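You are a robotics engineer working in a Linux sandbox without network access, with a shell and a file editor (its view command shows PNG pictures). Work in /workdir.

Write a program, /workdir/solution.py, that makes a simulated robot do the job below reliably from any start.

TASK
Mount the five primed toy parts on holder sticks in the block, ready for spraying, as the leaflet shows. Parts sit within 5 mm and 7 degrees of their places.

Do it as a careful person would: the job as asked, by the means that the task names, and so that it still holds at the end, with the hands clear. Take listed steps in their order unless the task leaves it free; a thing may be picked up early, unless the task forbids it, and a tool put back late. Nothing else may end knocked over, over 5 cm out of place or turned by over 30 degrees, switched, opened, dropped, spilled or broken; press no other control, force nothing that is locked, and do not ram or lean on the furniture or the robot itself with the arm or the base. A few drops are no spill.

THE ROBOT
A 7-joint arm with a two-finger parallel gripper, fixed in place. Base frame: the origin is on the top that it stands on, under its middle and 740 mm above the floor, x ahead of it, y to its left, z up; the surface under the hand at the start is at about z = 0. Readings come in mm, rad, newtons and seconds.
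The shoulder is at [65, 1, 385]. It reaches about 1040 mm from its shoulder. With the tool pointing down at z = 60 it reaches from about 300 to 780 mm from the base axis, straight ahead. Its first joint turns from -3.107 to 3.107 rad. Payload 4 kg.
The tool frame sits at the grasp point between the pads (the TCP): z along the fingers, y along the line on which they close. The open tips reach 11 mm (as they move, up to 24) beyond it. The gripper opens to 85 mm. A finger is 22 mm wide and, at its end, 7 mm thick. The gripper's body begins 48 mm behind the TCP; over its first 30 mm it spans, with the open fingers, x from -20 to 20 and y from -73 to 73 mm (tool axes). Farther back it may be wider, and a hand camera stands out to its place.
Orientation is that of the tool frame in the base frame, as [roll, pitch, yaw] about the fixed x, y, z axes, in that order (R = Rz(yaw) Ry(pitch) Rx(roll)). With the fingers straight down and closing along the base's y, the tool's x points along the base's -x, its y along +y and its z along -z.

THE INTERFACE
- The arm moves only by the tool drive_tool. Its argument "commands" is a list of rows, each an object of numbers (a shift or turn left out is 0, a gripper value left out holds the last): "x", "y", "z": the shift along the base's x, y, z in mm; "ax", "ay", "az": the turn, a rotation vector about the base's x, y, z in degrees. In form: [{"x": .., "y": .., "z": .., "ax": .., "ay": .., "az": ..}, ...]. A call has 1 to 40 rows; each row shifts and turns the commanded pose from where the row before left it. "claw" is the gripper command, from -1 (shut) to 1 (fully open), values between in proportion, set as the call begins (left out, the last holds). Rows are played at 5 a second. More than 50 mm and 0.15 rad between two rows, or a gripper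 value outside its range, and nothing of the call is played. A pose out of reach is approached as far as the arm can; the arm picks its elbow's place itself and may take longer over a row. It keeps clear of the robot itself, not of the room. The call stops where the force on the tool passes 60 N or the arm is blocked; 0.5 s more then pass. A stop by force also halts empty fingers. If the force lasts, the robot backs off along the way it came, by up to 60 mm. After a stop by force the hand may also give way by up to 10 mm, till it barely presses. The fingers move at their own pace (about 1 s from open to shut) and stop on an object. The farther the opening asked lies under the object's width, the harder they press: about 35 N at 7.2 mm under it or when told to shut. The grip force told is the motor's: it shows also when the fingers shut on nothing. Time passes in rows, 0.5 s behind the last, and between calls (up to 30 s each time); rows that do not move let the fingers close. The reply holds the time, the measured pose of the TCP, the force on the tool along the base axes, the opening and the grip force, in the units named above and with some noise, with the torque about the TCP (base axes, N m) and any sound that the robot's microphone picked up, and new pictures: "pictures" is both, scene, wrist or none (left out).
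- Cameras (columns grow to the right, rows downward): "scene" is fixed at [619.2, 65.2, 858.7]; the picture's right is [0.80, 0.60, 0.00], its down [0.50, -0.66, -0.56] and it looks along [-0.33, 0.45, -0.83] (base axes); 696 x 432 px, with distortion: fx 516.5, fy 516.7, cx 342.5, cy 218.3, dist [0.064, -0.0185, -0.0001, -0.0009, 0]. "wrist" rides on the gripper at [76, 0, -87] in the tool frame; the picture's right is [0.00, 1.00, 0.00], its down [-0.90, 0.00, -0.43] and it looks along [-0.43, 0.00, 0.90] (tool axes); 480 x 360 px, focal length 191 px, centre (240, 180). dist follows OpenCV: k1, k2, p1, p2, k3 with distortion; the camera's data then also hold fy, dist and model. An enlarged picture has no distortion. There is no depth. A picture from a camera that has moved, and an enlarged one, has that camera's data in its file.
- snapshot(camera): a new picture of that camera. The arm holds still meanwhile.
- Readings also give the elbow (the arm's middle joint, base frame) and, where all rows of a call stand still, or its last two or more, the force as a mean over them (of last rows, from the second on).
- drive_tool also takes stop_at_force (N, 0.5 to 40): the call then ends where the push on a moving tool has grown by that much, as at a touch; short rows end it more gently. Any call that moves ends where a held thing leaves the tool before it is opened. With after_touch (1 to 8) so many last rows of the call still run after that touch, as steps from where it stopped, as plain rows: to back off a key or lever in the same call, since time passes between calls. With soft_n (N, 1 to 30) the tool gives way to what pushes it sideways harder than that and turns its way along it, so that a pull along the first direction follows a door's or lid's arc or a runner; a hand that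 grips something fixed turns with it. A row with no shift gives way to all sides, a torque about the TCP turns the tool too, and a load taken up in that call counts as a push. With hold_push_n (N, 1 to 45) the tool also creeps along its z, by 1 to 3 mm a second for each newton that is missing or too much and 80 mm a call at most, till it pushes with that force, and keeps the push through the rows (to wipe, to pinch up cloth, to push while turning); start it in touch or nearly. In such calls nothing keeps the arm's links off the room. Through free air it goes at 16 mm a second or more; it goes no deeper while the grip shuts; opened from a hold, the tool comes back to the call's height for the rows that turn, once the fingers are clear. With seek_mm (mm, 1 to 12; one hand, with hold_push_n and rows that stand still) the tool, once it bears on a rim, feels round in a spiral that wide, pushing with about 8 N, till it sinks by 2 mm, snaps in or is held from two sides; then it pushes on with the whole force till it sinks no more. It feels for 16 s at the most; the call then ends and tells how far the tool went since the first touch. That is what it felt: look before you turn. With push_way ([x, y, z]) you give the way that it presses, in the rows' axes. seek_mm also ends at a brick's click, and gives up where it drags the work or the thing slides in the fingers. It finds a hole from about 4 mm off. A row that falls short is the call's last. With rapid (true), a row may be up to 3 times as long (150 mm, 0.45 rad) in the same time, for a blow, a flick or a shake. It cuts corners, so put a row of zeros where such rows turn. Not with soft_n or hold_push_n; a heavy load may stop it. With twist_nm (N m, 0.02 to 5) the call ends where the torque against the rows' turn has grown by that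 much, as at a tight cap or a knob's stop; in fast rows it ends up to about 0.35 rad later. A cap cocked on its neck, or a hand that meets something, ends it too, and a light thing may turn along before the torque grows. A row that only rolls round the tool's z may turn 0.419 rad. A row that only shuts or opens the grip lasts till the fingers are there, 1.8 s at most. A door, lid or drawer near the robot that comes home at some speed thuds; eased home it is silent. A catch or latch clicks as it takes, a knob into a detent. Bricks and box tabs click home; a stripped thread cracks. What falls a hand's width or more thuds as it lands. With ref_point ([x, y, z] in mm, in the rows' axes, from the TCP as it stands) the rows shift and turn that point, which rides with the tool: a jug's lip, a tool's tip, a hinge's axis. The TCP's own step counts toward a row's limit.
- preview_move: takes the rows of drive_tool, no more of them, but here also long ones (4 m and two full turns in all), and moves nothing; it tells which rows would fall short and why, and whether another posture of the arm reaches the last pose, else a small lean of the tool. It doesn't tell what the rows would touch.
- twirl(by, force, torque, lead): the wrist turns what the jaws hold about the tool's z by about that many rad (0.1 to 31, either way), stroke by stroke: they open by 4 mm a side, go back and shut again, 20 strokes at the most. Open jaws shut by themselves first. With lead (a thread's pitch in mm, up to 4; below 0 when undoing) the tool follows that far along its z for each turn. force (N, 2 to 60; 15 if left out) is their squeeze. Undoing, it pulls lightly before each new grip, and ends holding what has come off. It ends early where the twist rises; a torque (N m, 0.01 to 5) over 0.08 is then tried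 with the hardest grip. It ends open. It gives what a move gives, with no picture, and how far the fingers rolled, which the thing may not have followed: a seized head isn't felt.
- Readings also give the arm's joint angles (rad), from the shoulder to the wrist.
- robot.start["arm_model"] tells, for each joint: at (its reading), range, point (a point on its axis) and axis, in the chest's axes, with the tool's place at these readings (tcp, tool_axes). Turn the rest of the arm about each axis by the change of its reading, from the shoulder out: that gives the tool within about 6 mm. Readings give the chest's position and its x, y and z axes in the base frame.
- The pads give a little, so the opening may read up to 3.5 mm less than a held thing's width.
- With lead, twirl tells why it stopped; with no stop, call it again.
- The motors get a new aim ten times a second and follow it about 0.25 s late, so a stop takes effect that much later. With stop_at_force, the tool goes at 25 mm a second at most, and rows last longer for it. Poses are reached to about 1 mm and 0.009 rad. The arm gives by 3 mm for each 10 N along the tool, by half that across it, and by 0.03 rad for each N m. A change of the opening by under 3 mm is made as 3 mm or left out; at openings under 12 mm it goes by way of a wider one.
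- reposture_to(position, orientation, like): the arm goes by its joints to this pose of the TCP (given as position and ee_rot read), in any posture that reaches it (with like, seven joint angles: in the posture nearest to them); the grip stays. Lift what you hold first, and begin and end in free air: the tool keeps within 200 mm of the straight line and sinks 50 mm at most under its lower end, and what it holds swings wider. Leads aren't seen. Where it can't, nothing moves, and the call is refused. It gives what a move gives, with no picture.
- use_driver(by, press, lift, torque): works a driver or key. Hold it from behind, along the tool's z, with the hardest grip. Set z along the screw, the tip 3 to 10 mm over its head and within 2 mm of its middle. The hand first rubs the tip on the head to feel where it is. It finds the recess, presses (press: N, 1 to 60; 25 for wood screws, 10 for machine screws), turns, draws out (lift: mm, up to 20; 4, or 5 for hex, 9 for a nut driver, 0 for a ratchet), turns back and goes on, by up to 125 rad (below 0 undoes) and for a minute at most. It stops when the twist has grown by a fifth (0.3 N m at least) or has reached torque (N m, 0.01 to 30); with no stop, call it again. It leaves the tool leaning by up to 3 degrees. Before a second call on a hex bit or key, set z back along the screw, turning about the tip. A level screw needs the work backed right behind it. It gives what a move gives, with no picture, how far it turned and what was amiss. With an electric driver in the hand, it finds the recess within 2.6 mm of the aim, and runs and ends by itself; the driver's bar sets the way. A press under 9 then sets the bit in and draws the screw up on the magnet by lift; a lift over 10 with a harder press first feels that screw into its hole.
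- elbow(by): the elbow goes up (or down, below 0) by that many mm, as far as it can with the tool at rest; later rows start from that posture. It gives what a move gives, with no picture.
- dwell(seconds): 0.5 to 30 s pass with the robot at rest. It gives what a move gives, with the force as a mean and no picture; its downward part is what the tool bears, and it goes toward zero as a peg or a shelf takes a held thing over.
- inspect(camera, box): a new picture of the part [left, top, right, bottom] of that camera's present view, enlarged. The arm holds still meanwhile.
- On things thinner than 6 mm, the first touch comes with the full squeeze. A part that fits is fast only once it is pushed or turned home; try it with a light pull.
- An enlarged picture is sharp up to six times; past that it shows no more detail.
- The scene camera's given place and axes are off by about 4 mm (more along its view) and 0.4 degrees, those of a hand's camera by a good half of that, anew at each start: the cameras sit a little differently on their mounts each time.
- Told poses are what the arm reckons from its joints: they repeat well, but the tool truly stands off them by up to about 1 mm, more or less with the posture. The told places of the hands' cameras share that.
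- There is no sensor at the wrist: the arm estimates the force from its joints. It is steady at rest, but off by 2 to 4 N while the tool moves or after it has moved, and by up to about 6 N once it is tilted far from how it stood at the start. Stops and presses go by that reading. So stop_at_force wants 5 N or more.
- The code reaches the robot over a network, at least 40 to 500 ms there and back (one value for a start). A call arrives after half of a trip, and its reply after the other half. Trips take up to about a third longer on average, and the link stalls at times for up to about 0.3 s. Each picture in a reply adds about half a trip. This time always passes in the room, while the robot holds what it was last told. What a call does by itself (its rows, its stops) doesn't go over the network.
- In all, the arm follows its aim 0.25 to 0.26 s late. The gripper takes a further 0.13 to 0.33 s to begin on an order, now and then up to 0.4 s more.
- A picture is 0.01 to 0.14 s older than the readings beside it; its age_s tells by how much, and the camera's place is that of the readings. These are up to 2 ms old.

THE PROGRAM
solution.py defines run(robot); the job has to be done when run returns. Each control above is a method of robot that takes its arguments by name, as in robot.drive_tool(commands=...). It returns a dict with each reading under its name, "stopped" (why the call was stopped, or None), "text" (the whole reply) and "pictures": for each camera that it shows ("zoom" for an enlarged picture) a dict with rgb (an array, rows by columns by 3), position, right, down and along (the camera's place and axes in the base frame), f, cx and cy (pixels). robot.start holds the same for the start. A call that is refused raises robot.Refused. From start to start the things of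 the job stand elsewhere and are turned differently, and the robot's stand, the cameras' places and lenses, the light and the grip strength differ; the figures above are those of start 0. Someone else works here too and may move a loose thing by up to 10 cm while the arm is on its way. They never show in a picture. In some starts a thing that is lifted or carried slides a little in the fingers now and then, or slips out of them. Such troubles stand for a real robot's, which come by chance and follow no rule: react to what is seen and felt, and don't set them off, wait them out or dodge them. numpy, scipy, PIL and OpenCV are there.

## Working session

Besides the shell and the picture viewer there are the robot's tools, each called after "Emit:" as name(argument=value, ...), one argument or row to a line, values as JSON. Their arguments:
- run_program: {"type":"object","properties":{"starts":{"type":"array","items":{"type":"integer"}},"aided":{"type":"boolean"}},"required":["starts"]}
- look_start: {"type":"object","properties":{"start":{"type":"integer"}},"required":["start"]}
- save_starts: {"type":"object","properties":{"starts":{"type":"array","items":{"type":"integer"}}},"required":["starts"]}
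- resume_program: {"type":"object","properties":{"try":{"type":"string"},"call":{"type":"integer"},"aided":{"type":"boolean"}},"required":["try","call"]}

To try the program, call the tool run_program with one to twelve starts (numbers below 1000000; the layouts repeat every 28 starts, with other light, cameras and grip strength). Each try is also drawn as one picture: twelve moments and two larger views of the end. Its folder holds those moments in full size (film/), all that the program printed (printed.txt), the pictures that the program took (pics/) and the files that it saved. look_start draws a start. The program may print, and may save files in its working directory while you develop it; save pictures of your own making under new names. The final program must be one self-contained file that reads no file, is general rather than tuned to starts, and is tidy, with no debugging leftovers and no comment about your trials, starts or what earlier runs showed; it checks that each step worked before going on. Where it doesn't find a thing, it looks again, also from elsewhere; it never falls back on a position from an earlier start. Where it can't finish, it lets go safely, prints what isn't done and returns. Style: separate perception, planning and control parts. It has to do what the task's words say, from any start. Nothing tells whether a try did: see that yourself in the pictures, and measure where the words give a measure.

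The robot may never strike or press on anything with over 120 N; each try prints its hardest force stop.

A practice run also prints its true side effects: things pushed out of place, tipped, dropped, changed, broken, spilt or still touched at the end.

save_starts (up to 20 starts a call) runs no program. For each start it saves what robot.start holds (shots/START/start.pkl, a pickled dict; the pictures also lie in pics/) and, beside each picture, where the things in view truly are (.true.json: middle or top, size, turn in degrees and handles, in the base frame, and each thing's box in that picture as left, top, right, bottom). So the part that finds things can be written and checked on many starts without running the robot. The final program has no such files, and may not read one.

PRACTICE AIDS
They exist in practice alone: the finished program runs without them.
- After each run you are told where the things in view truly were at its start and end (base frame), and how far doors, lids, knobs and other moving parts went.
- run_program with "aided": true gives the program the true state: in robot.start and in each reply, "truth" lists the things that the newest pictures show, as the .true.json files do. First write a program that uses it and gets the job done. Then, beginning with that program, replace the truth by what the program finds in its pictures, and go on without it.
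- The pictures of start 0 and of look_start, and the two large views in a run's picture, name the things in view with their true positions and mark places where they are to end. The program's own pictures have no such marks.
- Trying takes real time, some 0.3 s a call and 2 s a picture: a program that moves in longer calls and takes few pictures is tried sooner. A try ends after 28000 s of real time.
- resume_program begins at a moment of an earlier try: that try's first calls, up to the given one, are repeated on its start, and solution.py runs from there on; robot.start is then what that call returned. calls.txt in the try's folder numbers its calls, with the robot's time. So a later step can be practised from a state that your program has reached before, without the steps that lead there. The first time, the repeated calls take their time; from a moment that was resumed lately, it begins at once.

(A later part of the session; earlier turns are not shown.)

View /workdir/my/a118.png

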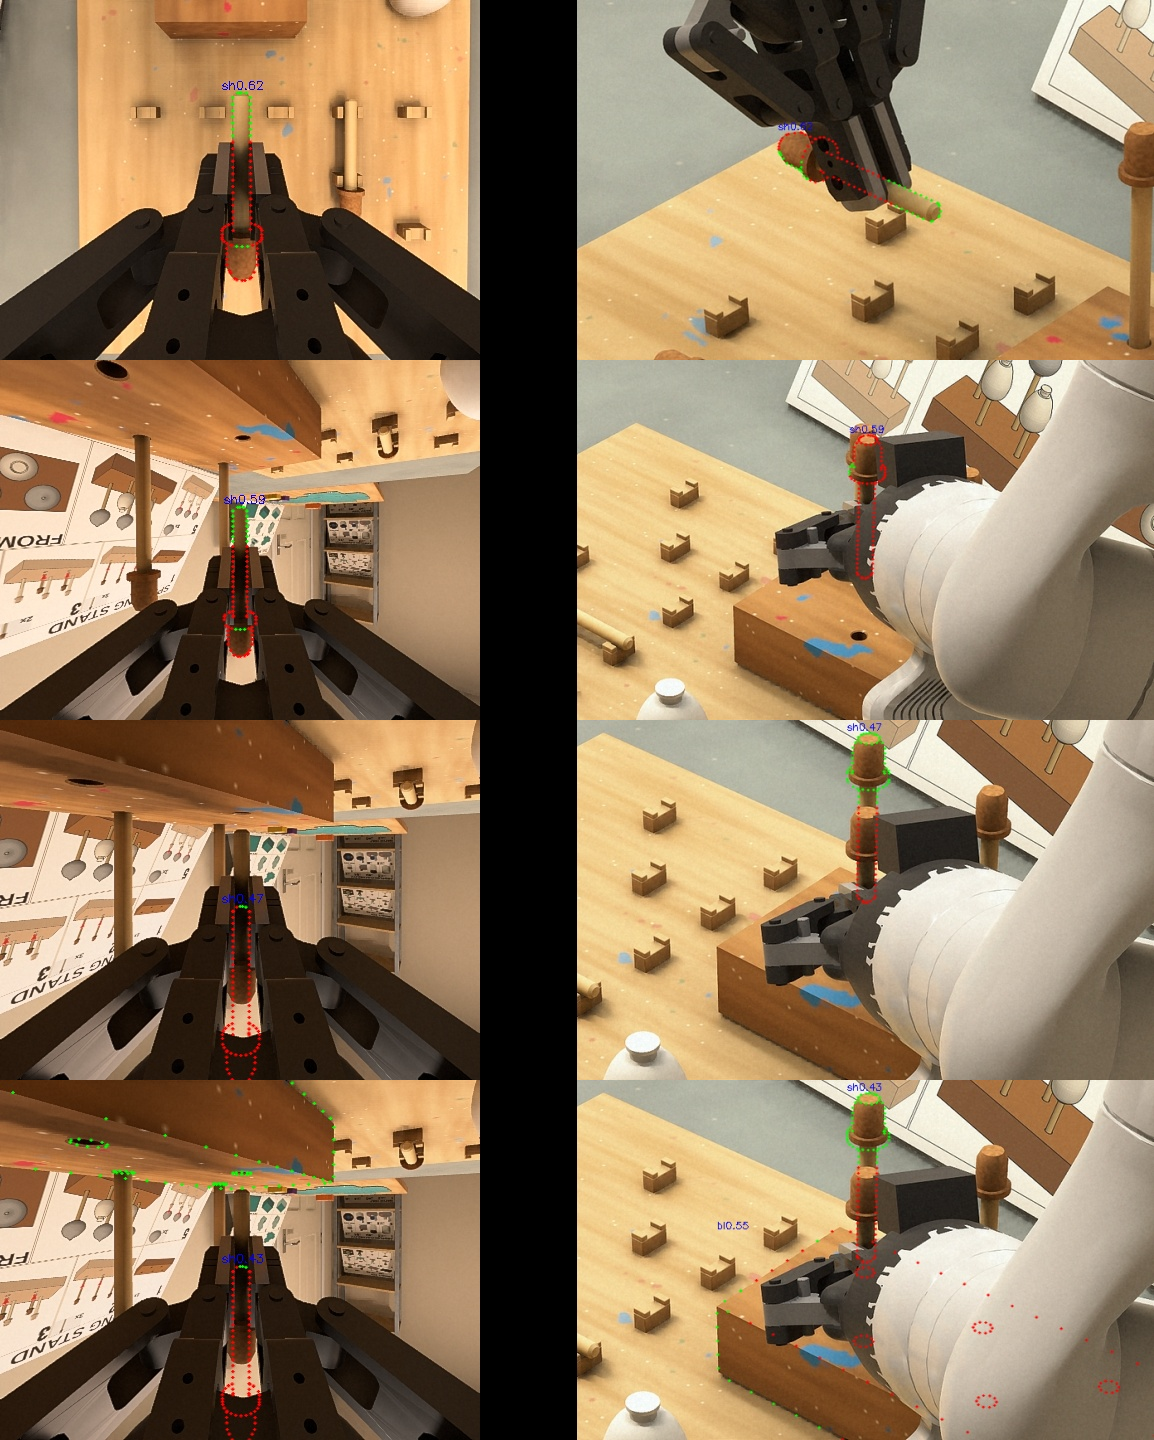

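```bash
cd /workdir; sed -n 1,360p src/2_perception.py
```

```text
# ======================================================================================================================
# Perception
# ======================================================================================================================

@dataclass(eq=False)
class Camera:
    name: str
    pose: np.ndarray = field(default_factory=lambda: np.eye(4))  # its true pose in the frame of the told one


class Lens:
    """A camera's projection at one moment, and the solids that may hide things from it."""

    def __init__(self, picture, camera, blinds=()):
        self.camera, self.blinds, self.range_map = camera, list(blinds), None
        self.told = pose_of(picture["position"], np.array([picture[k] for k in ("right", "down", "along")]).T)
        self.focal = np.array([picture["f"], picture.get("fy", picture["f"])])
        self.centre = np.array([picture["cx"], picture["cy"]]) - 0.5
        self.bend = picture.get("dist", (0, 0))[:2]
        self.size = np.array(picture["rgb"].shape[1::-1])

    @property
    def pose(self):
        return self.told @ self.camera.pose

    @property
    def eye(self):
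        return place_of(self.pose)

    def project(self, points):
        local = (points - self.eye) @ self.pose[:3, :3]
        flat = np.clip(local[..., :2] / np.maximum(local[..., 2:], 1), -2, 2)
        square = np.minimum(dot(flat, flat), 1)[..., None]
        return flat * (1 + square * (self.bend[0] + square * self.bend[1])) * self.focal + self.centre

    def pixel_size(self, points):
        return np.maximum((points - self.eye) @ axis_of(self.pose), 1) / self.focal[0]

    def frames(self, pixels, margin=2):
        x, y = np.moveaxis(pixels, -1, 0)
        return (x > margin) & (y > margin) & (x < self.size[0] - 1 - margin) & (y < self.size[1] - 1 - margin)

    def add_blinds(self, boxes):
        self.blinds, self.range_map = self.blinds + boxes, None

    def free_range(self, rays):
        return np.min([np.full(rays.shape[:-1], 1e4)] + [blind.entry(self.eye, rays) for blind in self.blinds], 0)

    def sees(self, points, balls=()):
        """Whether points are in the picture, and hidden neither by the blinds nor by the balls."""
        pixels, distance = self.project(points), np.sqrt(dot(points - self.eye, points - self.eye))
        if distance.size > 2000:
            if self.range_map is None:
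                flat = (np.moveaxis(np.mgrid[2:self.size[0]:4, 2:self.size[1]:4], 0, -1) - self.centre) / self.focal
                self.range_map = self.free_range(unit(np.insert(flat, 2, 1, -1) @ self.pose[:3, :3].T))
            cells = np.clip(pixels.astype(int) // 4, 0, np.subtract(self.range_map.shape, 1))
            return self.frames(pixels) & (self.range_map[cells[..., 0], cells[..., 1]] > distance - 5)
        rays = (points - self.eye) / distance[..., None]
        seen = self.frames(pixels) & (self.free_range(rays) > distance - 1)
        if len(balls):
            offsets = balls[:, :3] - self.eye
            along = rays @ offsets.T
            inside = balls[:, 3] ** 2 - dot(offsets, offsets) + along ** 2
            seen &= ~((inside > 0) & (along > 0) & (along - np.sqrt(abs(inside)) < distance[..., None])).any(-1)
        return seen


class View(Lens):
    """A picture, as brightness and two hues whose steps don't depend on the exposure."""
    OPPONENTS = np.array([[0.2, 0.3, 0.1], [1.5, -1.5, 0], [0.5, 0.5, -1]], np.float32).T

    def __init__(self, picture, camera, blinds=()):
        super().__init__(picture, camera, blinds)
        self.colour = np.log(picture["rgb"].astype(np.float32) + 25) @ self.OPPONENTS
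        self.smooth = cv2.GaussianBlur(self.colour, (0, 0), 0.8)
        self.edge_maps = {}

    @staticmethod
    def sample(image, pixels):
        flat = pixels.reshape(-1, 2).astype(np.float32)
        rows = np.resize(flat, (len(flat) // 1024 + 1, 1024, 2))
        values = cv2.remap(image, rows, None, cv2.INTER_LINEAR, borderMode=cv2.BORDER_REPLICATE)
        return values.reshape(-1, image.shape[2])[:len(flat)].reshape(pixels.shape[:-1] + image.shape[2:])

    def colour_at(self, points):
        return self.sample(self.smooth, self.project(points))

    def edge_map(self, blur):
        """The edges' directions as doubled angles, spread by about that many pixels; faint edges count less."""
        step = int(np.clip(np.round(2 * np.log2(blur)), 0, 8))
        if step not in self.edge_maps:
            blur = 2 ** (step / 2)
            smooth = cv2.GaussianBlur(self.colour, (0, 0), 0.7 + 0.2 * blur)
            gx, gy = (cv2.Sobel(smooth, -1, *order, scale=1 / 8) for order in ((1, 0), (0, 1)))
            tensor = np.dstack([dot(gx, gx) - dot(gy, gy), 2 * dot(gx, gy), dot(gx, gx) + dot(gy, gy)])
            tensor = cv2.GaussianBlur(tensor, (0, 0), blur)
            self.edge_maps[step] = tensor[..., :2] / (tensor[..., 2:] + 4e-4 / blur)
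        return self.edge_maps[step]

    def agreement(self, points, tangents, slack):
        """From -1 to 1: whether the picture has an edge of that direction within some mm of each point."""
        pixels = self.project(points)
        x, y = np.moveaxis(unit(np.cross(points - self.eye, tangents) @ self.pose[:3, :2]), -1, 0)
        edges = self.sample(self.edge_map(slack / np.median(self.pixel_size(points.reshape(-1, 3)[::17]))), pixels)
        return edges[..., 0] * (x * x - y * y) + edges[..., 1] * 2 * x * y

    def across(self, points, tangents):
        return unit(np.cross(points - self.eye, tangents))

    def edge_offsets(self, points, tangents, reach):
        """How far across its tangent the likeliest edge lies from each point, and how clear that edge is (0 to 1)."""
        pixel, normals = self.pixel_size(points)[:, None], self.across(points, tangents)
        reach = np.maximum(reach, 2.0 * pixel)
        steps = np.linspace(-1, 1, 2 * int(min(np.median(reach / pixel), 30) * 1.5) + 5) * (reach + pixel)
        lines = points[:, None] + normals[:, None] * steps[..., None]
        colours = np.mean([self.colour_at(lines + (tangents * pixel * side)[:, None]) for side in (-1.2, 0, 1.2)], 0)
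        pitch = steps[:, 1:2] - steps[:, :1]
        slope = np.linalg.norm(np.gradient(colours, axis=1), axis=-1) * pixel / pitch
        before, here, after = slope[:, :-2], slope[:, 1:-1], slope[:, 2:]
        peaks = np.where((here >= before) & (here > after), here, 0)
        best = np.arange(len(points)), (np.sqrt(peaks) * np.exp(-(steps[:, 1:-1] / reach) ** 2)).argmax(1)
        between = 0.5 * (after - before)[best] / np.maximum((2 * here - before - after)[best], 1e-9)
        clarity = peaks[best] ** 2 / (peaks[best] ** 2 + 6e-4)
        return steps[:, 1:-1][best] + np.clip(between, -1, 1) * pitch[:, 0], clarity


@lru_cache(maxsize=None)
def lathe_surface(kind):
    """A net of points and normals over a turned thing. Sharp corners get a fan of normals."""
    corners = np.vstack([[0, 0], kind.profile, [0, kind.length]])
    sides = np.diff(corners, axis=0)
    slopes = np.arctan2(-sides[:, 0], sides[:, 1])
    bends = np.r_[0, np.diff(slopes), 0]
    rounded = np.where(abs(bends) < np.radians(25), bends / 2, 0)
    rows = []
    for i, side in enumerate(sides):
        begin, end = slopes[i] - rounded[i], slopes[i] + rounded[i + 1]
        rows += [[*corners[i] + side * t, begin + (end - begin) * t]
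                 for t in np.linspace(0, 1, int(np.linalg.norm(side) / 3) + 2)]
    radius, height, slope = np.array(rows).T[:, :, None, None]
    spokes = circle(1, 0, 24)[0]
    return radius * spokes + height * UP, np.cos(slope) * spokes + np.sin(slope) * UP


def lathe_outline(kind, eye):
    """Points and tangents of a turned thing's silhouette and marks, seen from a place in its frame."""
    points, normals = lathe_surface(kind)
    net = np.concatenate([points, normals, dot(normals, eye - points)[..., None]], -1)
    found = []
    for a, b in ((net[:-1], net[1:]), (net, np.roll(net, 1, 1))):
        turning = a[..., 6] * b[..., 6] < 0
        a, b = a[turning], b[turning]
        found.append(a + (b - a) * a[:, 6:] / (a[:, 6:] - b[:, 6:]))
    found = np.vstack(found)
    edges = [(found[:, :3], unit(np.cross(found[:, 3:6], found[:, :3] - eye)))]
    edges += [circle(r, h * UP, 12) for r, h, way in kind.marks if way * unit(eye - h * UP)[2] > 0.25]
    points, tangents = map(np.vstack, zip(*edges))
    towards = points[:, None] + unit(eye - points)[:, None] * np.geomspace(1, kind.length, 24)[:, None]
    hidden = np.hypot(towards[..., 0], towards[..., 1]) < kind.radius_at(towards[..., 2]) - 0.4
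    points, tangents = points[~hidden.any(1)], tangents[~hidden.any(1)]
    spaced = np.unique(np.round(unit(points - eye) * np.linalg.norm(eye) / 1.5), axis=0, return_index=True)[1]
    return points[spaced], tangents[spaced]


def slab_outline(kind, eye):
    """Points and tangents of a slab's edges and holes, seen from a place in its frame."""
    solid = kind.solid
    ends, eye = np.array([solid.low, solid.high]), carried(inverse(solid.frame), [eye])[0]
    facing = np.array([eye < ends[0], eye > ends[1]])
    edges = [circle(HOLE_RADIUS, hole, 10) for hole in kind.holes]
    for (along, a, b), i, j in product(((0, 1, 2), (1, 0, 2), (2, 0, 1)), (0, 1), (0, 1)):
        if (b == 2 and j == 1) if kind.top_only else (facing[i, a] or facing[j, b]):
            count = int((ends[1, along] - ends[0, along]) ** 0.7 / 3) + 1
            points = np.zeros((count, 3))
            points[:, along] = np.linspace(*ends[:, along], 2 * count + 1)[1::2]
            points[:, a], points[:, b] = ends[i, a], ends[j, b]
            edges.append((points, np.tile(np.eye(3)[along], (count, 1))))
    points, tangents = map(np.vstack, zip(*edges))
    return carried(solid.frame, points), tangents @ solid.frame[:3, :3].T


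def outline(kind, pose, lens):
    """Points and tangents of the edges that a thing in that pose shows to a camera."""
    trace = lathe_outline if isinstance(kind, Lathe) else slab_outline
    points, tangents = trace(kind, carried(inverse(pose), [lens.eye])[0])
    return carried(pose, points), tangents @ pose[:3, :3].T


def seen_outline(thing, lens, others=()):
    """The part of a thing's outline that isn't hidden, also by other things, and its share of the whole."""
    points, tangents = outline(thing.kind, thing.pose, lens)
    seen = lens.sees(points, balls_of(t for t in others if t is not thing))
    return points[seen], tangents[seen], seen.mean()


def match_of(thing, views, others=(), slack=0.6):
    """How well the pictures bear out a thing's outline (up to 1), and how many whole views of it they add up to."""
    total = shown = 0.0
    for view in views:
        points, tangents, share = seen_outline(thing, view, others)
        if share:
            offset, _ = view.edge_offsets(points, tangents, 2 * slack)
            nearness = np.exp(-(offset / np.hypot(slack, 0.7 * view.pixel_size(points))) ** 2)
            total, shown = total + share * (view.agreement(points, tangents, slack) * nearness).mean(), shown + share
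    return total / max(shown, 0.2), shown


def sweep(kind, poses, shifts, views, slack, keep=1):
    """The best matches among all the poses, each shifted in all the ways."""
    total, shown = np.zeros((2, len(poses), len(shifts)))
    for view, (i, pose) in product(views, enumerate(poses)):
        framed = np.flatnonzero(view.frames(view.project(Thing(kind, pose).middle + shifts), margin=-150))
        if len(framed):
            points, tangents = outline(kind, pose, view)
            points = points + shifts[framed, None]
            seen = view.sees(points)
            total[i, framed] += (view.agreement(points, tangents, slack) * seen).mean(1)
            shown[i, framed] += seen.mean(1)
    scores = total / (shown + 0.5)
    best = np.unravel_index(np.argsort(-scores, axis=None)[:keep], scores.shape)
    return [Thing(kind, shifted(poses[i], shifts[j]), scores[i, j]) for i, j in zip(*best)]


def grid(reach, pitch, heights=(0,)):
    """Level shifts within a square."""
    x, y = (np.arange(-(r // pitch), r // pitch + 1) * pitch for r in np.broadcast_to(reach, 2))
    return np.array(list(product(x, y, heights)), float)


@dataclass
class Play:
    """How far a fit may plausibly shift (mm) and turn (degrees) a thing or a camera, along and about given axes."""
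    shift: tuple
    rotation: tuple
    axes: np.ndarray = field(default_factory=lambda: np.eye(3))

    @property
    def basis(self):
        return np.kron(np.eye(2), self.axes) * np.r_[self.shift, np.radians(self.rotation)]


ON_THE_LEVEL = Play((15, 15, 0), (0, 0, 10))
FIXED = Play((0, 0, 0), (0, 0, 0))
LEAFLET_PLAY = Play((15, 15, 3), (1, 1, 10))
SCENE_CAMERA_PLAY = Play((4, 4, 10), (0.4, 0.4, 0.4))
HAND_CAMERA_PLAY = Play((2.5, 2.5, 3.5), (0.3, 0.3, 0.3))


def fit(plays, views, reaches, others=()):
    """Moves things and cameras, each within its play, till the things' outlines lie on the pictures' edges."""
    bodies = list(plays)
    things = [b for b in bodies if isinstance(b, Thing)]
    spent = np.zeros(6 * len(bodies))
    for reach in reaches:
        slopes, offsets, weights = [], [], []
        for view, thing in product(views, things):
            points, tangents, share = seen_outline(thing, view, others)
            if not share:
                continue
            normals = view.across(points, tangents)
            offset, clarity = view.edge_offsets(points, tangents, reach)
            slope = np.zeros((len(points), len(bodies), 6))
            twist = np.c_[normals, np.cross(points - thing.middle, normals)]
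            slope[:, bodies.index(thing)] = twist @ plays[thing].basis
            if view.camera in plays:
                twist = np.c_[normals, np.cross(points - view.eye, normals)] @ np.kron(np.eye(2), view.pose[:3, :3])
                slope[:, bodies.index(view.camera)] = -twist @ plays[view.camera].basis
            noise = np.hypot(0.25 + 0.25 * reach, 0.5 * view.pixel_size(points))
            slopes.append(slope.reshape(len(points), -1) / noise[:, None])
            offsets.append(offset / noise)
            weights.append(clarity * min(1, 30 / len(points)))
        if not slopes:
            break
        slopes, offsets, weights = map(np.concatenate, (slopes, offsets, weights))
        step = np.zeros_like(spent)
        for width in (4, 2, 1.2, 0.8):
            weighted = slopes.T * (weights / (1 + ((offsets - slopes @ step) / width) ** 2) ** 2)
            step = np.linalg.solve(weighted @ slopes + np.eye(len(step)), weighted @ offsets - spent)
        spent += step
        for body, move in zip(bodies, step.reshape(-1, 6)):
            shift, rotation = np.split(plays[body].basis @ move, 2)
            if isinstance(body, Camera):
                body.pose = body.pose @ pose_of(shift, turn(rotation))
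            else:
                body.pose = pose_of(body.middle + shift, turn(rotation)) @ shifted(body.pose, -body.middle)
    for thing in things:
        thing.match, thing.shown = match_of(thing, views, others)


def best_fit(guesses, views, reaches, play=ON_THE_LEVEL, others=()):
    for guess in guesses:
        fit({guess: play}, views, reaches, others)
    return max(guesses, key=lambda thing: thing.match)


def all_round(pitch, span=360):
    return yawed(np.radians(np.arange(0, span, pitch)))


def spaced(things, gap):
    """The best matches that keep a gap between them."""
    kept = []
    for thing in sorted(things, key=lambda t: -t.match):
        if all(np.linalg.norm(thing.middle - other.middle) > gap for other in kept):
            kept.append(thing)
    return kept


def free_play(thing, shift, degrees):
    """The play of a turned thing that may shift and tilt in any way."""
    return Play((shift,) * 3, (degrees, degrees, 0), thing.pose[:3, :3])


def mark_match(kind, poses, views):
    """How clearly the circles on a turned thing's end faces show, summed over the views, for each of the poses."""
    total = np.zeros(len(poses))
    for view, (radius, height, way) in product(views, kind.marks):
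        points, tangents = circle(radius, height * UP, 16)
        points, tangents = carried(poses, points), tangents @ np.swapaxes(poses[:, :3, :3], 1, 2)
        facing = np.interp(way * dot(unit(view.eye - points.mean(1)), axis_of(poses)), (0.3, 0.9), (0, 1))
        total += facing * (view.agreement(points, tangents, 0.5) * view.sees(points)).mean(1)
    return total


def evidence_for(thing, views, others=()):
    """What speaks for a turned thing's pose. Its marks are faint, so they count apart from its silhouette."""
    match, shown = match_of(Thing(thing.kind.unmarked, thing.pose), views, others)
    return shown * (match - 0.2) + 0.4 * mark_match(thing.kind, thing.pose[None], views)[0]


def evidence_for_tilt(part, views, others):
    """What speaks for a part's tilt alone. Each view may see it in a place of its own, as the cameras differ a bit."""
    total = 0.0
    for view in views:
        seen = Thing(part.kind, part.pose)
        fit({seen: Play((2, 2, 2), (0, 0, 0))}, [view], (2, 1, 0.7), others)
        total += evidence_for(seen, [view], others)
    return total


def turned_about(pose, pivot, vectors):
    return pose_of(pivot, turn(vectors)) @ shifted(pose, -pivot)


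def best_of_each_tilt(guesses):
    return sorted({axis_of(g.pose).tobytes(): g for g in reversed(guesses)}.values(), key=lambda g: -g.match)


def retilted(part, views, others=()):
    """A part with its tilt searched anew. It is nearly a ball, so a fit alone may come to rest at a wrong tilt."""
    kind, centre, nudges = part.kind, part.middle + axis_of(part.pose), np.vstack([np.zeros(3), np.eye(3), -np.eye(3)])
    coarse, fine = (turned_about(part.pose, centre, np.radians(grid(30, pitch)) @ part.pose[:3, :3].T)
                    for pitch in (5, 1))
    poses = [guess.pose for guess in best_of_each_tilt(sweep(kind.unmarked, coarse, nudges, views, 0.8, keep=60))[:3]]
    poses += [fine[mark_match(kind, fine, [view]).argmax()] for view in views]
    guesses = [Thing(kind, pose) for pose in poses]
    for guess in guesses:
        fit({guess: free_play(guess, 2, 5)}, views, (2, 1.5, 1, 0.7), others)
    return max([part] + guesses, key=lambda guess: evidence_for_tilt(guess, views, others) + 0.1 * (guess is part))
```

```bash
cd /workdir; sed -n 520,711p src/2_perception.py; cat viz.py
```

```text
        found.append(np.average(spots[best], 0, redness[best]))
        far = np.linalg.norm(spots - found[-1], axis=1) > 18
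        spots, redness = spots[far], redness[far]
    return found


def on_axis(thing, heights):
    return carried(thing.pose, np.outer(heights, UP))


def rod_contrast(stick, heights, views):
    """The colour of a stick's rod at some heights, less the colour beside it."""
    points, steps = on_axis(stick, heights), [np.zeros(3)]
    for view in views:
        aside = 8 * view.across(points, axis_of(stick.pose))
        step = view.colour_at(points) - (view.colour_at(points + aside) + view.colour_at(points - aside)) / 2
        steps += list(step[view.sees(points)])
    return np.median(steps, 0)


def is_stick_coloured(stick, views, board):
    """Whether a stick's cork is redder than the board, and its rod isn't."""
    cork, rod = (tints(on_axis(stick, stick.kind.length - depths), views, board)[..., 1]
                 for depths in (np.arange(4, 15, 2), np.arange(34, 64, 3)))
    return 2 * (cork > 0.1).sum() > (cork <= 0.1).sum() and (rod < 0.07).sum() > (rod >= 0.07).sum()


def likeliest(sticks, world, others):
    """The best match, though not one that is sunk into its floor or into other things."""
    def merit(stick):
        balls = stick.balls()
        sunk = (world.floor_at(balls[:, :3]) + balls[:, 3] - balls[:, 2])[[0, -3]].max()
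        return stick.match - 0.05 * max(sunk - 1.5, 0) - overlaps(stick, others)

    return max(sticks, key=merit)


def fitted(sticks, views, others):
    for stick in sticks:
        fit({stick: free_play(stick, 4, 3)}, views, (3, 2, 1.5, 1), others)
    return sticks


def resloped(stick, views, world, others):
    """A lying stick with its slope searched anew: it may lie flat on its floor, or with either end on something."""
    kind, axis = stick.kind, axis_of(stick.pose)
    cork = on_axis(stick, [kind.length - 11])[0]
    rotations = yawed(np.arctan2(axis[1], axis[0]) + np.radians(range(-8, 9, 2))) @ pitched(kind.lying_tilt)
    axes = rotations[:, :, 2]
    feet = (cork - axes * (kind.length - 11)) * [1, 1, 0] + np.outer(world.floor_at(cork) + kind.depth_under(axes), UP)
    guesses = sweep(kind, pose_of(feet, rotations), grid(8, 2), views, 1.2, keep=2)
    best_fit(guesses, views, (3, 2, 1), others=others)
    if max(guess.match for guess in guesses + [stick]) < 0.42:
        poses = turned_about(stick.pose, cork, np.radians(grid((24, 8), 4)[:, :2]) @ [unit(np.cross(axis, UP)), UP])
        guesses += fitted(sweep(kind, poses, grid(6, 3, range(-6, 13, 3)), views, 1.5, keep=3), views, others)
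    best = likeliest(guesses, world, others)
    return likeliest([Thing(kind, best.pose, best.match - 0.03, best.shown), stick], world, others)


def identify_stick(cork, views, world, others):
    """A lying stick with its cork at a place, as a long and as a short one, with a bonus for the likelier."""
    def lying(kind, rotations):
        return pose_of(cork - rotations[:, :, 2] * (kind.length - 11), rotations)

    rough = sweep(SHORT, lying(SHORT, all_round(5) @ pitched(np.pi / 2)), grid(3, 3), views, 2.5)[0]
    turns = np.concatenate([yawed(np.radians([-3, 0, 3])) @ rough.pose[:3, :3] @ pitched(dip) for dip in (0, -0.06)])
    long, short = fitted([sweep(kind, lying(kind, turns), grid(4, 2, (-2, 0, 2)), views, 1.2)[0] for kind in STICKS],
                         views, others)
    if short.match < 0.38 or overlaps(short, others):
        turns = np.concatenate([all_round(5) @ pitched(np.radians(tilt)) for tilt in range(72, 109, 9)])
        guesses = sweep(SHORT, lying(SHORT, turns), grid(8, 4, range(-4, 17, 5)), views, 2, keep=30)
        short = likeliest([short] + fitted(best_of_each_tilt(guesses)[:6], views, others), world, others)
    short = resloped(short, views, world, others)
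    lengthened = Thing(LONG, short.pose @ pose_of(UP * (SHORT.length - LONG.length)))
    long = likeliest([long] + fitted([lengthened], views, others), world, others)
    bonus = 0.3 * longness(long, short, views)
    return [(long, bonus), (short, -bonus)]


def longness(long, short, views):
    """Of two guesses for one stick: above zero if its rod goes on to the long one's end, else below."""
    heights = np.arange(4, 32, 3)
    end, rest = (rod_contrast(long, heights + begin, views) for begin in (0, LONG.length - SHORT.length + 16))
    goes_on = np.clip(end @ rest / (rest @ rest + 1e-6), 0, 1)
    return np.clip(goes_on - 0.5 + 2 * (long.match / max(short.match, 0.1) - 0.88), -0.7, 0.7)


def sticks_at_block(kind, views, world, others):
    """The best matches for a stick that lies on the block or leans on it."""
    block, guesses = world.block, []
    places = carried(block.pose, grid((210, 150), 4)) * [1, 1, 0]
    floors, distances = world.floor_at(places), block.solid.distance(places + UP * (BLOCK_TOP - 10))
    for tilt in [kind.lying_tilt] + [np.radians(90 + way * slope) for way in (-1, 1) for slope in range(21, 66, 6)]:
        beside = (floors < BLOCK_TOP) & (distances < 50 * abs(np.tan(tilt)) + 10)
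        near = (floors == BLOCK_TOP) if tilt == kind.lying_tilt else beside
        for rotation in all_round(6) @ pitched(tilt):
            axis = rotation[:, 2]
            pose = pose_of(-axis * [1, 1, 0] * kind.length * (axis[2] < 0) + UP * kind.depth_under(axis), rotation)
            shifts, balls = places[near] + np.outer(floors[near], UP), Thing(kind, pose).balls()[::2]
            gaps = (block.solid.distance(balls[:, :3] + shifts[:, None]) - balls[:, 3]).min(1)
            guesses += sweep(kind, [pose], shifts[abs(gaps) < 2.5], views, 2.5)
    guesses = sorted(guesses, key=lambda guess: -guess.match)[:24]
    for guess in guesses:
        fit({guess: free_play(guess, 4, 4)}, views, (4, 3, 2, 1), others)
    return spaced([guess for guess in guesses if guess.shown > 0.8], 20)


def find_rack(board, sticks):
    """The rack's frame in the board's: with x towards the far end, and with the lanes where the sticks lie."""
    along, across, _ = carried(inverse(board.pose), [stick.middle for stick in sticks]).T
    aside = np.median((across + LANE / 2) % LANE - LANE / 2)
    return pose_of((0, aside, 0), yawed(np.pi * (np.median(along) > 0)))


def racked(thing, views, world, others):
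    """A stick that lies in a lane of the rack, fitted anew as the saddles hold it. Any other thing stays as it is."""
    if thing.kind in PARTS or world.rack is None:
        return thing
    rack = world.board.pose @ world.rack
    lane = round(carried(inverse(rack), [thing.middle])[0, 1] / LANE)
    bedded = Thing(thing.kind, rack @ pose_of((RACK_END, lane * LANE, RACK_HEIGHT), pitched(-np.pi / 2)))
    if not is_near(thing, bedded, 9, 7):
        return thing
    others = [other for other in others if other is not thing]
    fit({bedded: Play((3, 2, 0.3), (0, 0, 1), rack[:3, :3])}, views, (4, 2, 1.5, 1), others)
    return bedded if bedded.match > 0.78 * thing.match else thing


def follow(thing, views, others=()):
    """A thing found again within a few mm of where it was."""
    guesses = [Thing(thing.kind, thing.pose), sweep(thing.kind, [thing.pose], grid(6, 2), views, 1.2)[0]]
    best_fit(guesses, views, (3, 2, 1, 0.7), free_play(thing, 2, 1.5), [t for t in others if t is not thing])
    return max(guesses, key=lambda guess: guess.evidence)


def held_play(tool, scale=1.0):
    """A held thing slides between the pads and turns about the closing line, and hardly otherwise."""
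    return Play((2 * scale, 0.8, 2 * scale), (1, 2 * scale, 1), tool[:3, :3])


def slid_guesses(thing, tool, views, angles, across):
    """The best matches for a held thing that has turned between the pads by one of the angles, and slid."""
    kind, axis, closing, guesses = thing.kind, axis_of(thing.pose), tool[:3, 1], []
    pivot = place_of(thing.pose) + axis * dot(place_of(tool) + axis_of(tool) * 10 - place_of(thing.pose), axis)
    for pose in turned_about(thing.pose, pivot, np.outer(np.radians(angles), closing)):
        plane = np.array([axis_of(pose), unit(np.cross(closing, axis_of(pose))), closing])
        shifts = grid((78 if kind in STICKS else 12, across), 3) @ plane
        shifts = shifts[can_be_held(kind, inverse(tool) @ shifted(pose, shifts))]
        guesses += sweep(kind, [pose], shifts, views, 1.5, keep=3)
    return sorted(guesses, key=lambda guess: -guess.match)


def find_held(thing, tool, views):
    """A held thing found again. It counts as having slid or turned only if that explains the pictures much better."""
    kind = thing.kind
    best = best_fit([Thing(kind, thing.pose)], views, (3, 2, 1, 0.7), held_play(tool))
    to_beat = evidence_for(best, views) + 0.06
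    searches = ([0], 0 if kind in STICKS else 6, 0.4), (range(-48, 49, 6), 9, 0.25), (range(-120, 121, 4), 18, 0.0)
    for angles, across, enough in searches:
        for guess in slid_guesses(thing, tool, views, angles, across)[:3 + across // 3]:
            fit({guess: held_play(tool, 2)}, views, (4, 2, 1, 0.7))
            evidence = evidence_for(guess, views)
            if (evidence > to_beat and is_borne_out(guess, views, 0.25)
                    and can_be_held(kind, inverse(tool) @ guess.pose)):
                best, to_beat = guess, evidence
        if kind in PARTS:
            best = retilted(best, views)
            to_beat = evidence_for(best, views) + 0.12
        if min(clear_matches(best, views), default=1) > enough:
            break
    return best


def clear_matches(thing, views):
    """A thing's match in each view that shows a fair part of it, also by the measure of the best view."""
    looks = [match_of(thing, [view]) for view in views]
    fair = max([0.1] + [0.25 * shown for _, shown in looks])
    return [match for match, shown in looks if shown >= fair]


def is_refuted(thing, views):
    return min(clear_matches(thing, views), default=1) < 0.17


def is_borne_out(thing, views, least):
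    return min(clear_matches(thing, views), default=0) > least


def has_gone(thing, views, others):
    """Whether a camera looks at a thing's place and none sees it there."""
    looks = [match_of(thing, [view], others, slack=1.5) for view in views]
    return any(shown > 0.75 for _, shown in looks) and not any(match > 0.25 for match, _ in looks)
import cv2,numpy as np,json,pickle
import sol
from sol import *
from mont import mont
np.set_printoptions(precision=2,suppress=True,linewidth=170)
def pic(path):
    d=json.load(open(path.replace('.png','.json'))); d={k:(np.array(v) if isinstance(v,list) else v) for k,v in d.items()}
    d['rgb']=cv2.imread(path)[:,:,::-1].copy(); return d
def draw(view,things,rgb=None,scale=1,balls=(),crop=None):
    if rgb is None: rgb=view.rgb
    im=cv2.resize(rgb[:,:,::-1],None,fx=scale,fy=scale,interpolation=cv2.INTER_CUBIC).copy()
    allp=[]
    for t in things:
        p,tg=outline(t.kind,t.pose,view); s=view.sees(p,balls); u=(view.project(p)+.5)*scale-.5
        allp.append(u)
        for x,ok in zip(u,s):
            if abs(x).max()<1e4: cv2.circle(im,tuple(int(round(v*8)) for v in x),8,(0,255,0) if ok else (0,0,255),-1,cv2.LINE_AA,3)
        x=u.min(0)
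        if abs(x).max()<1e4: cv2.putText(im,f'{t.kind.name[:2]}{t.match:.2f}',(int(x[0]),int(x[1])-3),0,.4,(255,0,0),1)
    if crop is not None:
        u=np.vstack(allp); a=np.maximum(u.min(0)-crop,0).astype(int); b=(u.max(0)+crop).astype(int); im=im[a[1]:b[1],a[0]:b[0]]
    return im
_init=View.__init__
def _keep(self,picture,*a,**k):
    _init(self,picture,*a,**k); self.rgb=picture['rgb']; self.picture=picture
View.__init__=_keep
def load_log(path):
    log=pickle.load(open(path+'/log.pkl','rb')); cams={'scene':Camera('scene'),'wrist':Camera('wrist')}
    for e in log:
        e['view']=View(e['picture'],cams[e['cam']],[Box(*b) for b in e['blinds']])
    return log,cams

def pack(v): return dict(picture=v.picture,cam=(v.camera.name,v.camera.pose),blinds=[(b.frame,b.low,b.high) for b in v.blinds])
def unpack(d): return View(d['picture'],Camera(*d['cam']),[Box(*b) for b in d['blinds']])
KINDS={k.name:k for k in KIT}
ALLK={k.name:k for k in list(KIT)+[BOARD,BLOCK,LEAFLET]}
def pack_world(w):
    p=lambda t:t and (t.kind.name,t.pose)
    return dict(board=p(w.board),leaflet=p(w.leaflet),block=p(w.block),rack=w.rack,loose=[p(t) for t in w.loose],mounted={(k.name,h):p(t) for (k,h),t in w.mounted.items()})
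def unpack_world(d):
    u=lambda t:t and Thing(ALLK[t[0]],t[1])
    return World(u(d['board']),u(d['leaflet']),u(d['block']),(d['rack'] if abs(d['rack'][:3,3]).max()<30 else inverse(d['board'][1])@d['rack']) if isinstance(d['rack'],np.ndarray) else (pose_of((0,-4,0)) if d['rack'] else None),[u(t) for t in d['loose']],{(ALLK[k],h):u(t) for (k,h),t in d['mounted'].items()})
```

```bash
cd /workdir; cat src/1_model.py
```

```text
"""Mounts five primed toy parts on holder sticks in the block, in the leaflet's order.

The parts of this file: geometry (what the things look like), perception (where they are), planning (how the arm
gets there), control (moving it) and the job itself. Lengths are in mm, poses are 4 x 4 matrices in the base frame.
"""
from collections import Counter
from dataclasses import dataclass, field
from functools import lru_cache
from itertools import accumulate, product

import cv2
import numpy as np
from scipy.sparse.csgraph import dijkstra
from scipy.spatial import KDTree
from scipy.spatial.transform import Rotation

# ======================================================================================================================
# Geometry
# ======================================================================================================================

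UP = np.array([0.0, 0.0, 1.0])


def first(items):
    return next(iter(items), None)


def unit(v):
    return v / np.maximum(np.linalg.norm(v, axis=-1, keepdims=True), 1e-9)


def dot(a, b):
    return np.einsum("...i,...i->...", a, b)


def turn(vector):
    """Rotation matrices of rotation vectors."""
    vector = np.array(vector, float)
    return Rotation.from_rotvec(vector.reshape(-1, 3)).as_matrix().reshape(vector.shape[:-1] + (3, 3))


def yawed(angle):
    return turn(np.multiply.outer(angle, UP))


def pitched(angle):
    return turn(np.multiply.outer(angle, [0.0, 1.0, 0.0]))


def aligning(a, b):
    """The smallest rotation that takes direction a to direction b."""
    axis = np.cross(a, b) + 1e-7 * np.cross(a, [0.6, 0.8, 0.0])
    return turn(unit(axis) * np.arccos(np.clip(dot(a, b), -1, 1))[..., None])


def degrees_between(a, b):
    return np.degrees(np.arccos(np.clip(dot(a, b), -1, 1)))


def pose_of(place=(0, 0, 0), rotation=np.eye(3)):
    place, rotation = np.asarray(place, float), np.asarray(rotation, float)
    pose = np.zeros(np.broadcast_shapes(place.shape[:-1], rotation.shape[:-2]) + (4, 4))
    pose[..., :3, :3], pose[..., :3, 3], pose[..., 3, 3] = rotation, place, 1
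    return pose


def place_of(pose):
    return pose[..., :3, 3]


def axis_of(pose):
    return pose[..., :3, 2]


def yaw_of(pose):
    return np.arctan2(pose[1, 0], pose[0, 0])


def shifted(pose, by):
    return pose_of(place_of(pose) + by, pose[..., :3, :3])


def inverse(pose):
    back = np.swapaxes(pose[..., :3, :3], -1, -2)
    return pose_of(-np.einsum("...ij,...j->...i", back, place_of(pose)), back)


def carried(pose, points):
    """Points (n, 3) of a frame in the frame's parent, for one pose or a stack of them."""
    return np.asarray(points) @ np.swapaxes(pose[..., :3, :3], -1, -2) + place_of(pose)[..., None, :]


def pose_error(pose, target):
    """The shift and the rotation vector that lead from one pose to another."""
    return place_of(target) - place_of(pose), Rotation.from_matrix(target[:3, :3] @ pose[:3, :3].T).as_rotvec()


def circle(radius, centre, count):
    """Points and tangents of a level circle."""
    angle = np.arange(count) * 2 * np.pi / count
    spokes = np.c_[np.cos(angle), np.sin(angle), 0 * angle]
    return spokes * radius + centre, np.cross(UP, spokes)


@dataclass
class Box:
    frame: np.ndarray
    low: tuple
    high: tuple

    def moved(self, pose):
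        return Box(pose @ self.frame, self.low, self.high)

    def grown(self, by):
        return Box(self.frame, np.subtract(self.low, by), np.add(self.high, by))

    def distance(self, points):
        """Signed distance of points from the box."""
        local = (points - place_of(self.frame)) @ self.frame[:3, :3]
        beyond = np.maximum(self.low - local, local - self.high)
        return np.linalg.norm(np.maximum(beyond, 0), axis=-1) + np.minimum(beyond.max(-1), 0)

    def nearest_point(self, point):
        return carried(self.frame, np.clip(carried(inverse(self.frame), [point]), self.low, self.high))[0]

    def entry(self, origin, rays):
        """How far along each ray the box begins; infinite where the ray misses it."""
        start = (origin - place_of(self.frame)) @ self.frame[:3, :3]
        rays = rays @ self.frame[:3, :3] + 1e-9
        a, b = (self.low - start) / rays, (self.high - start) / rays
        near, far = np.minimum(a, b).max(-1), np.maximum(a, b).min(-1)
        return np.where((near < far) & (near > 0), near, np.inf)

    def rim_points(self, pitch):
        """Points along the twelve edges."""
        ticks = [np.linspace(a, b, int((b - a) / pitch) + 2) for a, b in zip(self.low, self.high)]
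        points = np.array(list(product(*ticks)))
        on_faces = (np.isclose(points, self.low) | np.isclose(points, self.high)).sum(1)
        return carried(self.frame, points[on_faces >= 2])


def box(x, y, z, frame=np.eye(4)):
    return Box(frame, *np.array([sorted(x), sorted(y), sorted(z)], float).T)


class Lathe:
    """A turned thing. Its frame lies in the middle of its foot, with z along its axis."""

    def __init__(self, name, profile, marks, waist, balls, lying_tilt, solid=None):
        self.name = name
        self.profile = np.array(profile, float)  # (radius, height), from the foot to the top
        self.marks = marks  # circles that show on an end face: (radius, height, the way the face looks)
        self.waist = waist  # the height at which it is gripped or rests when it lies
        self.balls = np.array(balls, float)  # (height, radius) of balls that cover it
        self.lying_tilt = np.radians(lying_tilt)
        self.length = self.profile[-1, 1]
        self.width = 2 * self.radius_at(waist)
        self.solid = solid  # a box that is about as good as the thing at hiding others
        self.unmarked = Lathe(name, profile, [], waist, balls, lying_tilt) if marks else self

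    def radius_at(self, height):
        return np.interp(height, self.profile[:, 1], self.profile[:, 0], left=0, right=0)

    def depth_under(self, axis):
        """How far the thing reaches below its frame when its axis points that way."""
        rise = axis[..., 2:]
        return (self.profile[:, 0] * np.sqrt(np.maximum(1 - rise ** 2, 0)) - self.profile[:, 1] * rise).max(-1)


def holder_stick(name, length):
    rod = length - 20
    profile = [(2.3, 0), (4, 2), (4, rod), (9, rod), (9, rod + 3), (7, rod + 3), (7, rod + 15), (4.7, length)]
    balls = [(h, 4.3) for h in np.arange(3, rod, 4)] + [(rod + 2, 9.2), (rod + 8, 7.5), (rod + 14, 7.5)]
    cork = box((-8, 8), (-8, 8), (rod, length))
    return Lathe(name, profile, [(4.7, length, 1)], rod - 25, balls, 90 - np.degrees(5 / rod), cork)


LONG = holder_stick("long stick", 120)
SHORT = holder_stick("short stick", 82)
HEAD = Lathe(
    "head",
    [(12.5, 0), (15.0, 1.3), (17.2, 3), (19.1, 5), (20.3, 7), (21.2, 9), (21.9, 11), (22.3, 13), (22.5, 16), (21.8, 19),
     (20.5, 22), (19.0, 25), (17.0, 28), (14.3, 31), (11.8, 33), (9.4, 35), (7.2, 37), (4.6, 40), (2.1, 44)],
    [(7.3, 0, -1), (2.1, 44, 1)], 16, [(18, 22.5), (36, 9)], 112, box((-18, 18), (-18, 18), (1, 33)))
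BODY = Lathe(
    "body",
    [(13.0, 0), (15.8, 1.7), (18.0, 4), (19.4, 7), (20.0, 10), (20.4, 14), (20.45, 18), (19.85, 22), (18.8, 26),
     (17.5, 30), (15.8, 34), (13.3, 38), (10.5, 41), (7.3, 43), (5.9, 44), (5.9, 45), (7.5, 48), (7.5, 49)],
    [(7.3, 0, -1), (7.5, 49, 1)], 17, [(16, 20.5), (28, 18), (44, 9)], 105, box((-16, 16), (-16, 16), (1, 40)))
BALL = Lathe("ball", [(21.5 * np.sin(a), 21.5 - 21.5 * np.cos(a)) for a in np.linspace(0.1, 3.04, 14)], [], 21.5, [], 0)
STICKS, PARTS = (LONG, SHORT), (HEAD, BODY)
KIT = {LONG: 3, SHORT: 2, BODY: 2, HEAD: 3}  # how many of each, in the leaflet's order
HOLDER = {LONG: LONG, SHORT: SHORT, HEAD: LONG, BODY: SHORT}
CORK_LENGTH = 17


class Slab:
    """A thing with flat faces, given by a box in its frame, and the holes in the box's top."""
    waist = 0.0

    def __init__(self, name, solid, holes=(), top_only=False):
        self.name, self.solid, self.holes, self.top_only = name, solid, np.array(holes, float), top_only


BOARD_TOP = 12.0
LANE = 48.0  # the pitch of the sticks in their rack
RACK_HEIGHT, RACK_END = 13.0, -150.5  # in the rack's frame: where the sticks' axes and their feet lie
SADDLES = [(RACK_END - along, (lane - 2) * LANE + side, 7.5) for side in (-6, 6)  # as balls
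           for lane, stick in enumerate((LONG, SHORT, LONG, SHORT, LONG)) for along in (10.5, stick.length - 25.5)]
SADDLE_RADIUS = 5.5
HOLE_RADIUS, HOLE_DEPTH = 4.4, 25.0
HOLES = {LONG: [(-70, 22, 0), (0, 22, 0), (70, 22, 0)], SHORT: [(-35, -22, 0), (35, -22, 0)]}
BOARD = Slab("board", box((-340, 340), (-145, 145), (-BOARD_TOP, 0)))
BLOCK = Slab("block", box((-105, 105), (-45, 45), (-40, 0)), HOLES[LONG] + HOLES[SHORT])
BLOCK_TOP = BOARD_TOP + 40
HALF_TURN = pose_of(rotation=yawed(np.pi))
LEAFLET = Slab("leaflet", box((-210, 210), (0, 297), (-110, 0), pose_of((0, 0, 4), turn([np.radians(60), 0, 0]))),
               top_only=True)
WALL = box((580, 2000), (-2000, 2000), (-100, 2000))  # in the rack's frame: no room is counted on past the far end
MID_BOARD = box((-260, 260), (-35, 35), (0, 200))  # in the board's frame: loads keep near here, away from the edges
TABLE = box((-3000, 3000), (-3000, 3000), (-100, 0))
UNDER_PART_HEIGHT = box((-3000, 3000), (-3000, 3000), (-100, 60))
UNDER_LEAFLET_HEIGHT = box((-3000, 3000), (-3000, 3000), (-100, 270))
STAND = [box((-100, 130), (-130, 230), (0, 108)), box((-120, -25), (125, 225), (0, 1200))]
ARM_BASE = box((8, 112), (-52, 52), (0, 450))


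@dataclass(eq=False)
class Thing:
    kind: object
    pose: np.ndarray
    match: float = 0.0  # how well the pictures bear out its outline
    shown: float = 0.0  # how many whole views of it they add up to

    @property
    def middle(self):
        return place_of(self.pose) + axis_of(self.pose) * self.kind.waist

    @property
    def evidence(self):
        return self.shown * (self.match - 0.2)

    @property
    def solid(self):
        return self.kind.solid.moved(self.pose)

    def balls(self):
        return np.c_[place_of(self.pose) + np.outer(self.kind.balls[:, 0], axis_of(self.pose)), self.kind.balls[:, 1]]


def is_near(thing, other, distance, degrees):
    return (np.linalg.norm(thing.middle - other.middle) < distance
            and degrees_between(axis_of(thing.pose), axis_of(other.pose)) < degrees)


def balls_of(things):
    return np.vstack([np.zeros((0, 4))] + [thing.balls() for thing in things])


def gap_between(thing, other):
    own, rest = thing.balls()[:, None], other.balls()
    return (np.linalg.norm(own[..., :3] - rest[:, :3], axis=-1) - own[..., 3] - rest[:, 3]).min()


def overlaps(thing, others):
    """Whether much of a thing lies where others are."""
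    own, rest = thing.balls()[:, None], balls_of(others)
    gaps = np.linalg.norm(own[..., :3] - rest[:, :3], axis=-1) / (own[..., 3] + rest[:, 3])
    return (gaps < (1.1 if thing.kind in STICKS else 0.6)).any(1).mean() > 0.45


@dataclass
class World:
    """What is known of the workplace."""
    board: Thing
    leaflet: Thing = None
    block: Thing = None
    rack: np.ndarray = None  # in the board's frame
    loose: list = field(default_factory=list)
    mounted: dict = field(default_factory=dict)  # (kind, number of the hole) -> thing

    @property
    def things(self):
        return self.loose + list(self.mounted.values())

    def seat(self, kind, hole):
        """Where the foot of a thing belongs."""
        stick = HOLDER[kind]
        rise = 0 if kind is stick else stick.length - CORK_LENGTH
        return carried(self.block.pose, HOLES[stick])[hole] + UP * (rise - HOLE_DEPTH)

    def free_holes(self, kind):
        """The holes that are ready for a thing of that kind, the farthest from the robot first."""
        holes = [hole for hole in range(KIT[kind])
                 if (kind, hole) not in self.mounted and (kind in STICKS or (HOLDER[kind], hole) in self.mounted)]
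        return sorted(holes, key=lambda hole: -np.linalg.norm(self.seat(kind, hole)[:2]))

    def floor_at(self, points):
        """The height of the block under points, or of the board under or close by them, else that of the table."""
        flat = points * [1, 1, 0]
        return np.select([self.block.solid.distance(flat + UP * (BLOCK_TOP - 10)) < 1,
                          self.board.solid.distance(flat + UP * BOARD_TOP / 2) < 7], [BLOCK_TOP, BOARD_TOP], 0.0)


def finger_reach(opening):
    """How far the finger tips stand beyond the TCP."""
    return np.interp(opening, [0, 25, 40, 55, 70, 85], [24.5, 24.3, 23.0, 20.5, 16.5, 11.0])


def hand_boxes(opening, closing_to=None):
    """The fingers and the rest of the hand as boxes in the tool frame."""
    inner, tip = opening / 2, finger_reach(opening)
    end = tip if closing_to is None else finger_reach(closing_to)
    widest = max(66, inner + 31)
    fingers, rest = [], [
        box((-20, 20), (-42, 42), (-100, -48)), box((-38, 38), (-38, 38), (-310, -98)),
        box((-56, -30), (-25, 25), (-121, -84)), box((30, 76), (-50, 50), (-170, -138))]
    for side in (-1, 1):
        fingers += [box((-11, 11), (side * inner, side * (inner + 7)), (tip - 38, end)),
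                    box((-11, 11), (side * (inner + 7), side * (inner + 14)), (tip - 38, end - 6))]
        rest += [box((-14, 14), (side * inner, side * (inner + 31)), (tip - 58, tip - 38)),
                 box((-20, 20), (side * 8, side * (inner + 12)), (-80, tip - 58)),
                 box((-14, 14), (side * 20, side * (widest + inner + 31) / 2), (-50, tip - 58)),
                 box((-14, 14), (side * 20, side * widest), (-95, -50))]
    return fingers, rest


def cork_room(stick, poses):
    """For poses of a held stick in the tool frame: how far its collar and its cork keep from the fingers."""
    rims = np.vstack([circle(radius, height * UP, 20)[0] for radius, height in stick.profile[3:7]])
    tip = finger_reach(stick.width)
    return np.min([box((-11, 11), (side * stick.width / 2, side * 40), (tip - 58, tip)).distance(carried(poses, rims))
                   for side in (-1, 1)], (0, -1))


def can_be_held(kind, poses):
    """For poses in the tool frame: whether a thing is between the pads, and no part of it in the fingers."""
    if kind in PARTS:
        return np.full(poses.shape[:-2], True)
    tip = finger_reach(kind.width)
    rod = carried(poses, np.outer(np.arange(0, kind.length - 20, 5), UP))
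    return (box((-11, 11), (-4, 4), (tip - 38, tip)).distance(rod).min(-1) < 3) & (cork_room(kind, poses) > -2.5)


HAND_CAMERA_BOX = box((30, 97), (-14, 14), (-126, -84))
HAND_CAMERA = pose_of((76, 0, -87), np.array([[0, 1, 0], [-0.9026, 0, -0.4305], [-0.4305, 0, 0.9026]]).T)
SIGHT_PAST_FINGERS = HAND_CAMERA @ pose_of(rotation=turn([np.radians(13), 0, 0]))
```

```bash
cd /workdir; grep -H "find_held" runs/*/log.txt | python3 -c "
import sys,re
import numpy as np
n=0
for l in sys.stdin:
    m=re.search(r'^(runs/\S+)/log.txt:.*find_held (\S+?) ?@.*moved \[(.*?)\] ([\d.]+)deg per view (.*\]\]) (o\d+_find_held)',l)
    if not m: continue
    n+=1
    mv=np.linalg.norm([float(x) for x in m.group(3).split()])
    if (mv>4 or float(m.group(4))>5) and m.group(2) in('long','short'): print(m.group(1),m.group(2),round(mv,1),m.group(4),m.group(5),m.group(6))
print(n)
" | tail -70
```

```text
runs/021_start15 short 23.3 48.8 [[0.55, 0.21], [0.11, 0.13]] o044_find_held
runs/021_start8 long 4.4 6.2 [[0.52, 0.36], [0.67, 0.72]] o034_find_held
runs/022_start34 long 5.3 5.0 [[0.62, 0.39], [0.72, 0.81]] o050_find_held
runs/022_start36 long 4.1 0.9 [[0.7, 0.38], [0.47, 0.82]] o028_find_held
runs/025_start62 long 6.0 1.7 [[0.68, 0.38], [0.7, 0.75]] o022_find_held
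runs/025_start64 long 33.6 39.8 [[0.42, 0.75], [0.0, 0.0]] o023_find_held
runs/027_start7 short 4.2 0.4 [[0.55, 0.24], [0.53, 0.62]] o121_find_held
runs/028_start4 long 4.2 0.3 [[0.62, 0.35], [0.65, 0.95]] o060_find_held
runs/030_start10 short 9.1 1.4 [[0.67, 0.21], [0.0, 0.0]] o104_find_held
runs/030_start10 short 7.5 20.9 [[0.54, 0.2], [0.55, 0.82]] o106_find_held
runs/030_start10 short 16.0 31.7 [[0.66, 0.23], [0.0, 0.0]] o155_find_held
runs/030_start10 short 16.7 14.8 [[0.33, 0.14], [0.53, 0.87]] o157_find_held
runs/031_start18 long 5.2 1.3 [[0.84, 0.34], [0.65, 0.79]] o016_find_held
runs/032_start19 short 7.7 4.5 [[0.54, 0.18], [0.77, 0.71]] o060_find_held
runs/032_start22 long 4.2 0.6 [[0.69, 0.3], [0.74, 0.37]] o051_find_held
runs/032_start22 long 4.4 1.8 [[0.47, 0.29], [0.8, 0.85]] o052_find_held
runs/033_start24 short 10.5 17.6 [[0.42, 0.22], [0.36, 0.32]] o044_find_held
runs/033_start24 short 7.5 14.5 [[0.72, 0.21], [0.71, 0.19]] o046_find_held
runs/033_start24 short 13.2 19.4 [[0.1, 0.08], [0.26, 0.32]] o050_find_held
runs/033_start56 long 20.1 15.0 [[0.65, 0.55], [0.59, 0.81]] o024_find_held
runs/033_start57 long 4.1 0.5 [[0.71, 0.31], [0.73, 0.89]] o024_find_held
runs/034_start52 long 4.7 3.5 [[0.63, 0.31], [0.75, 0.89]] o074_find_held
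runs/035_start102 short 46.9 1.1 [[0.2, 0.08], [0.69, 0.89]] o052_find_held
runs/035_start102 short 4.4 7.1 [[0.17, 0.06], [0.78, 0.9]] o053_find_held
runs/036_start118 short 37.1 0.3 [[-0.06, 0.03], [0.51, 0.56]] o046_find_held
runs/036_start120 short 42.8 121.4 [[0.56, 0.54], [0.0, 0.0]] o054_find_held
2067
```

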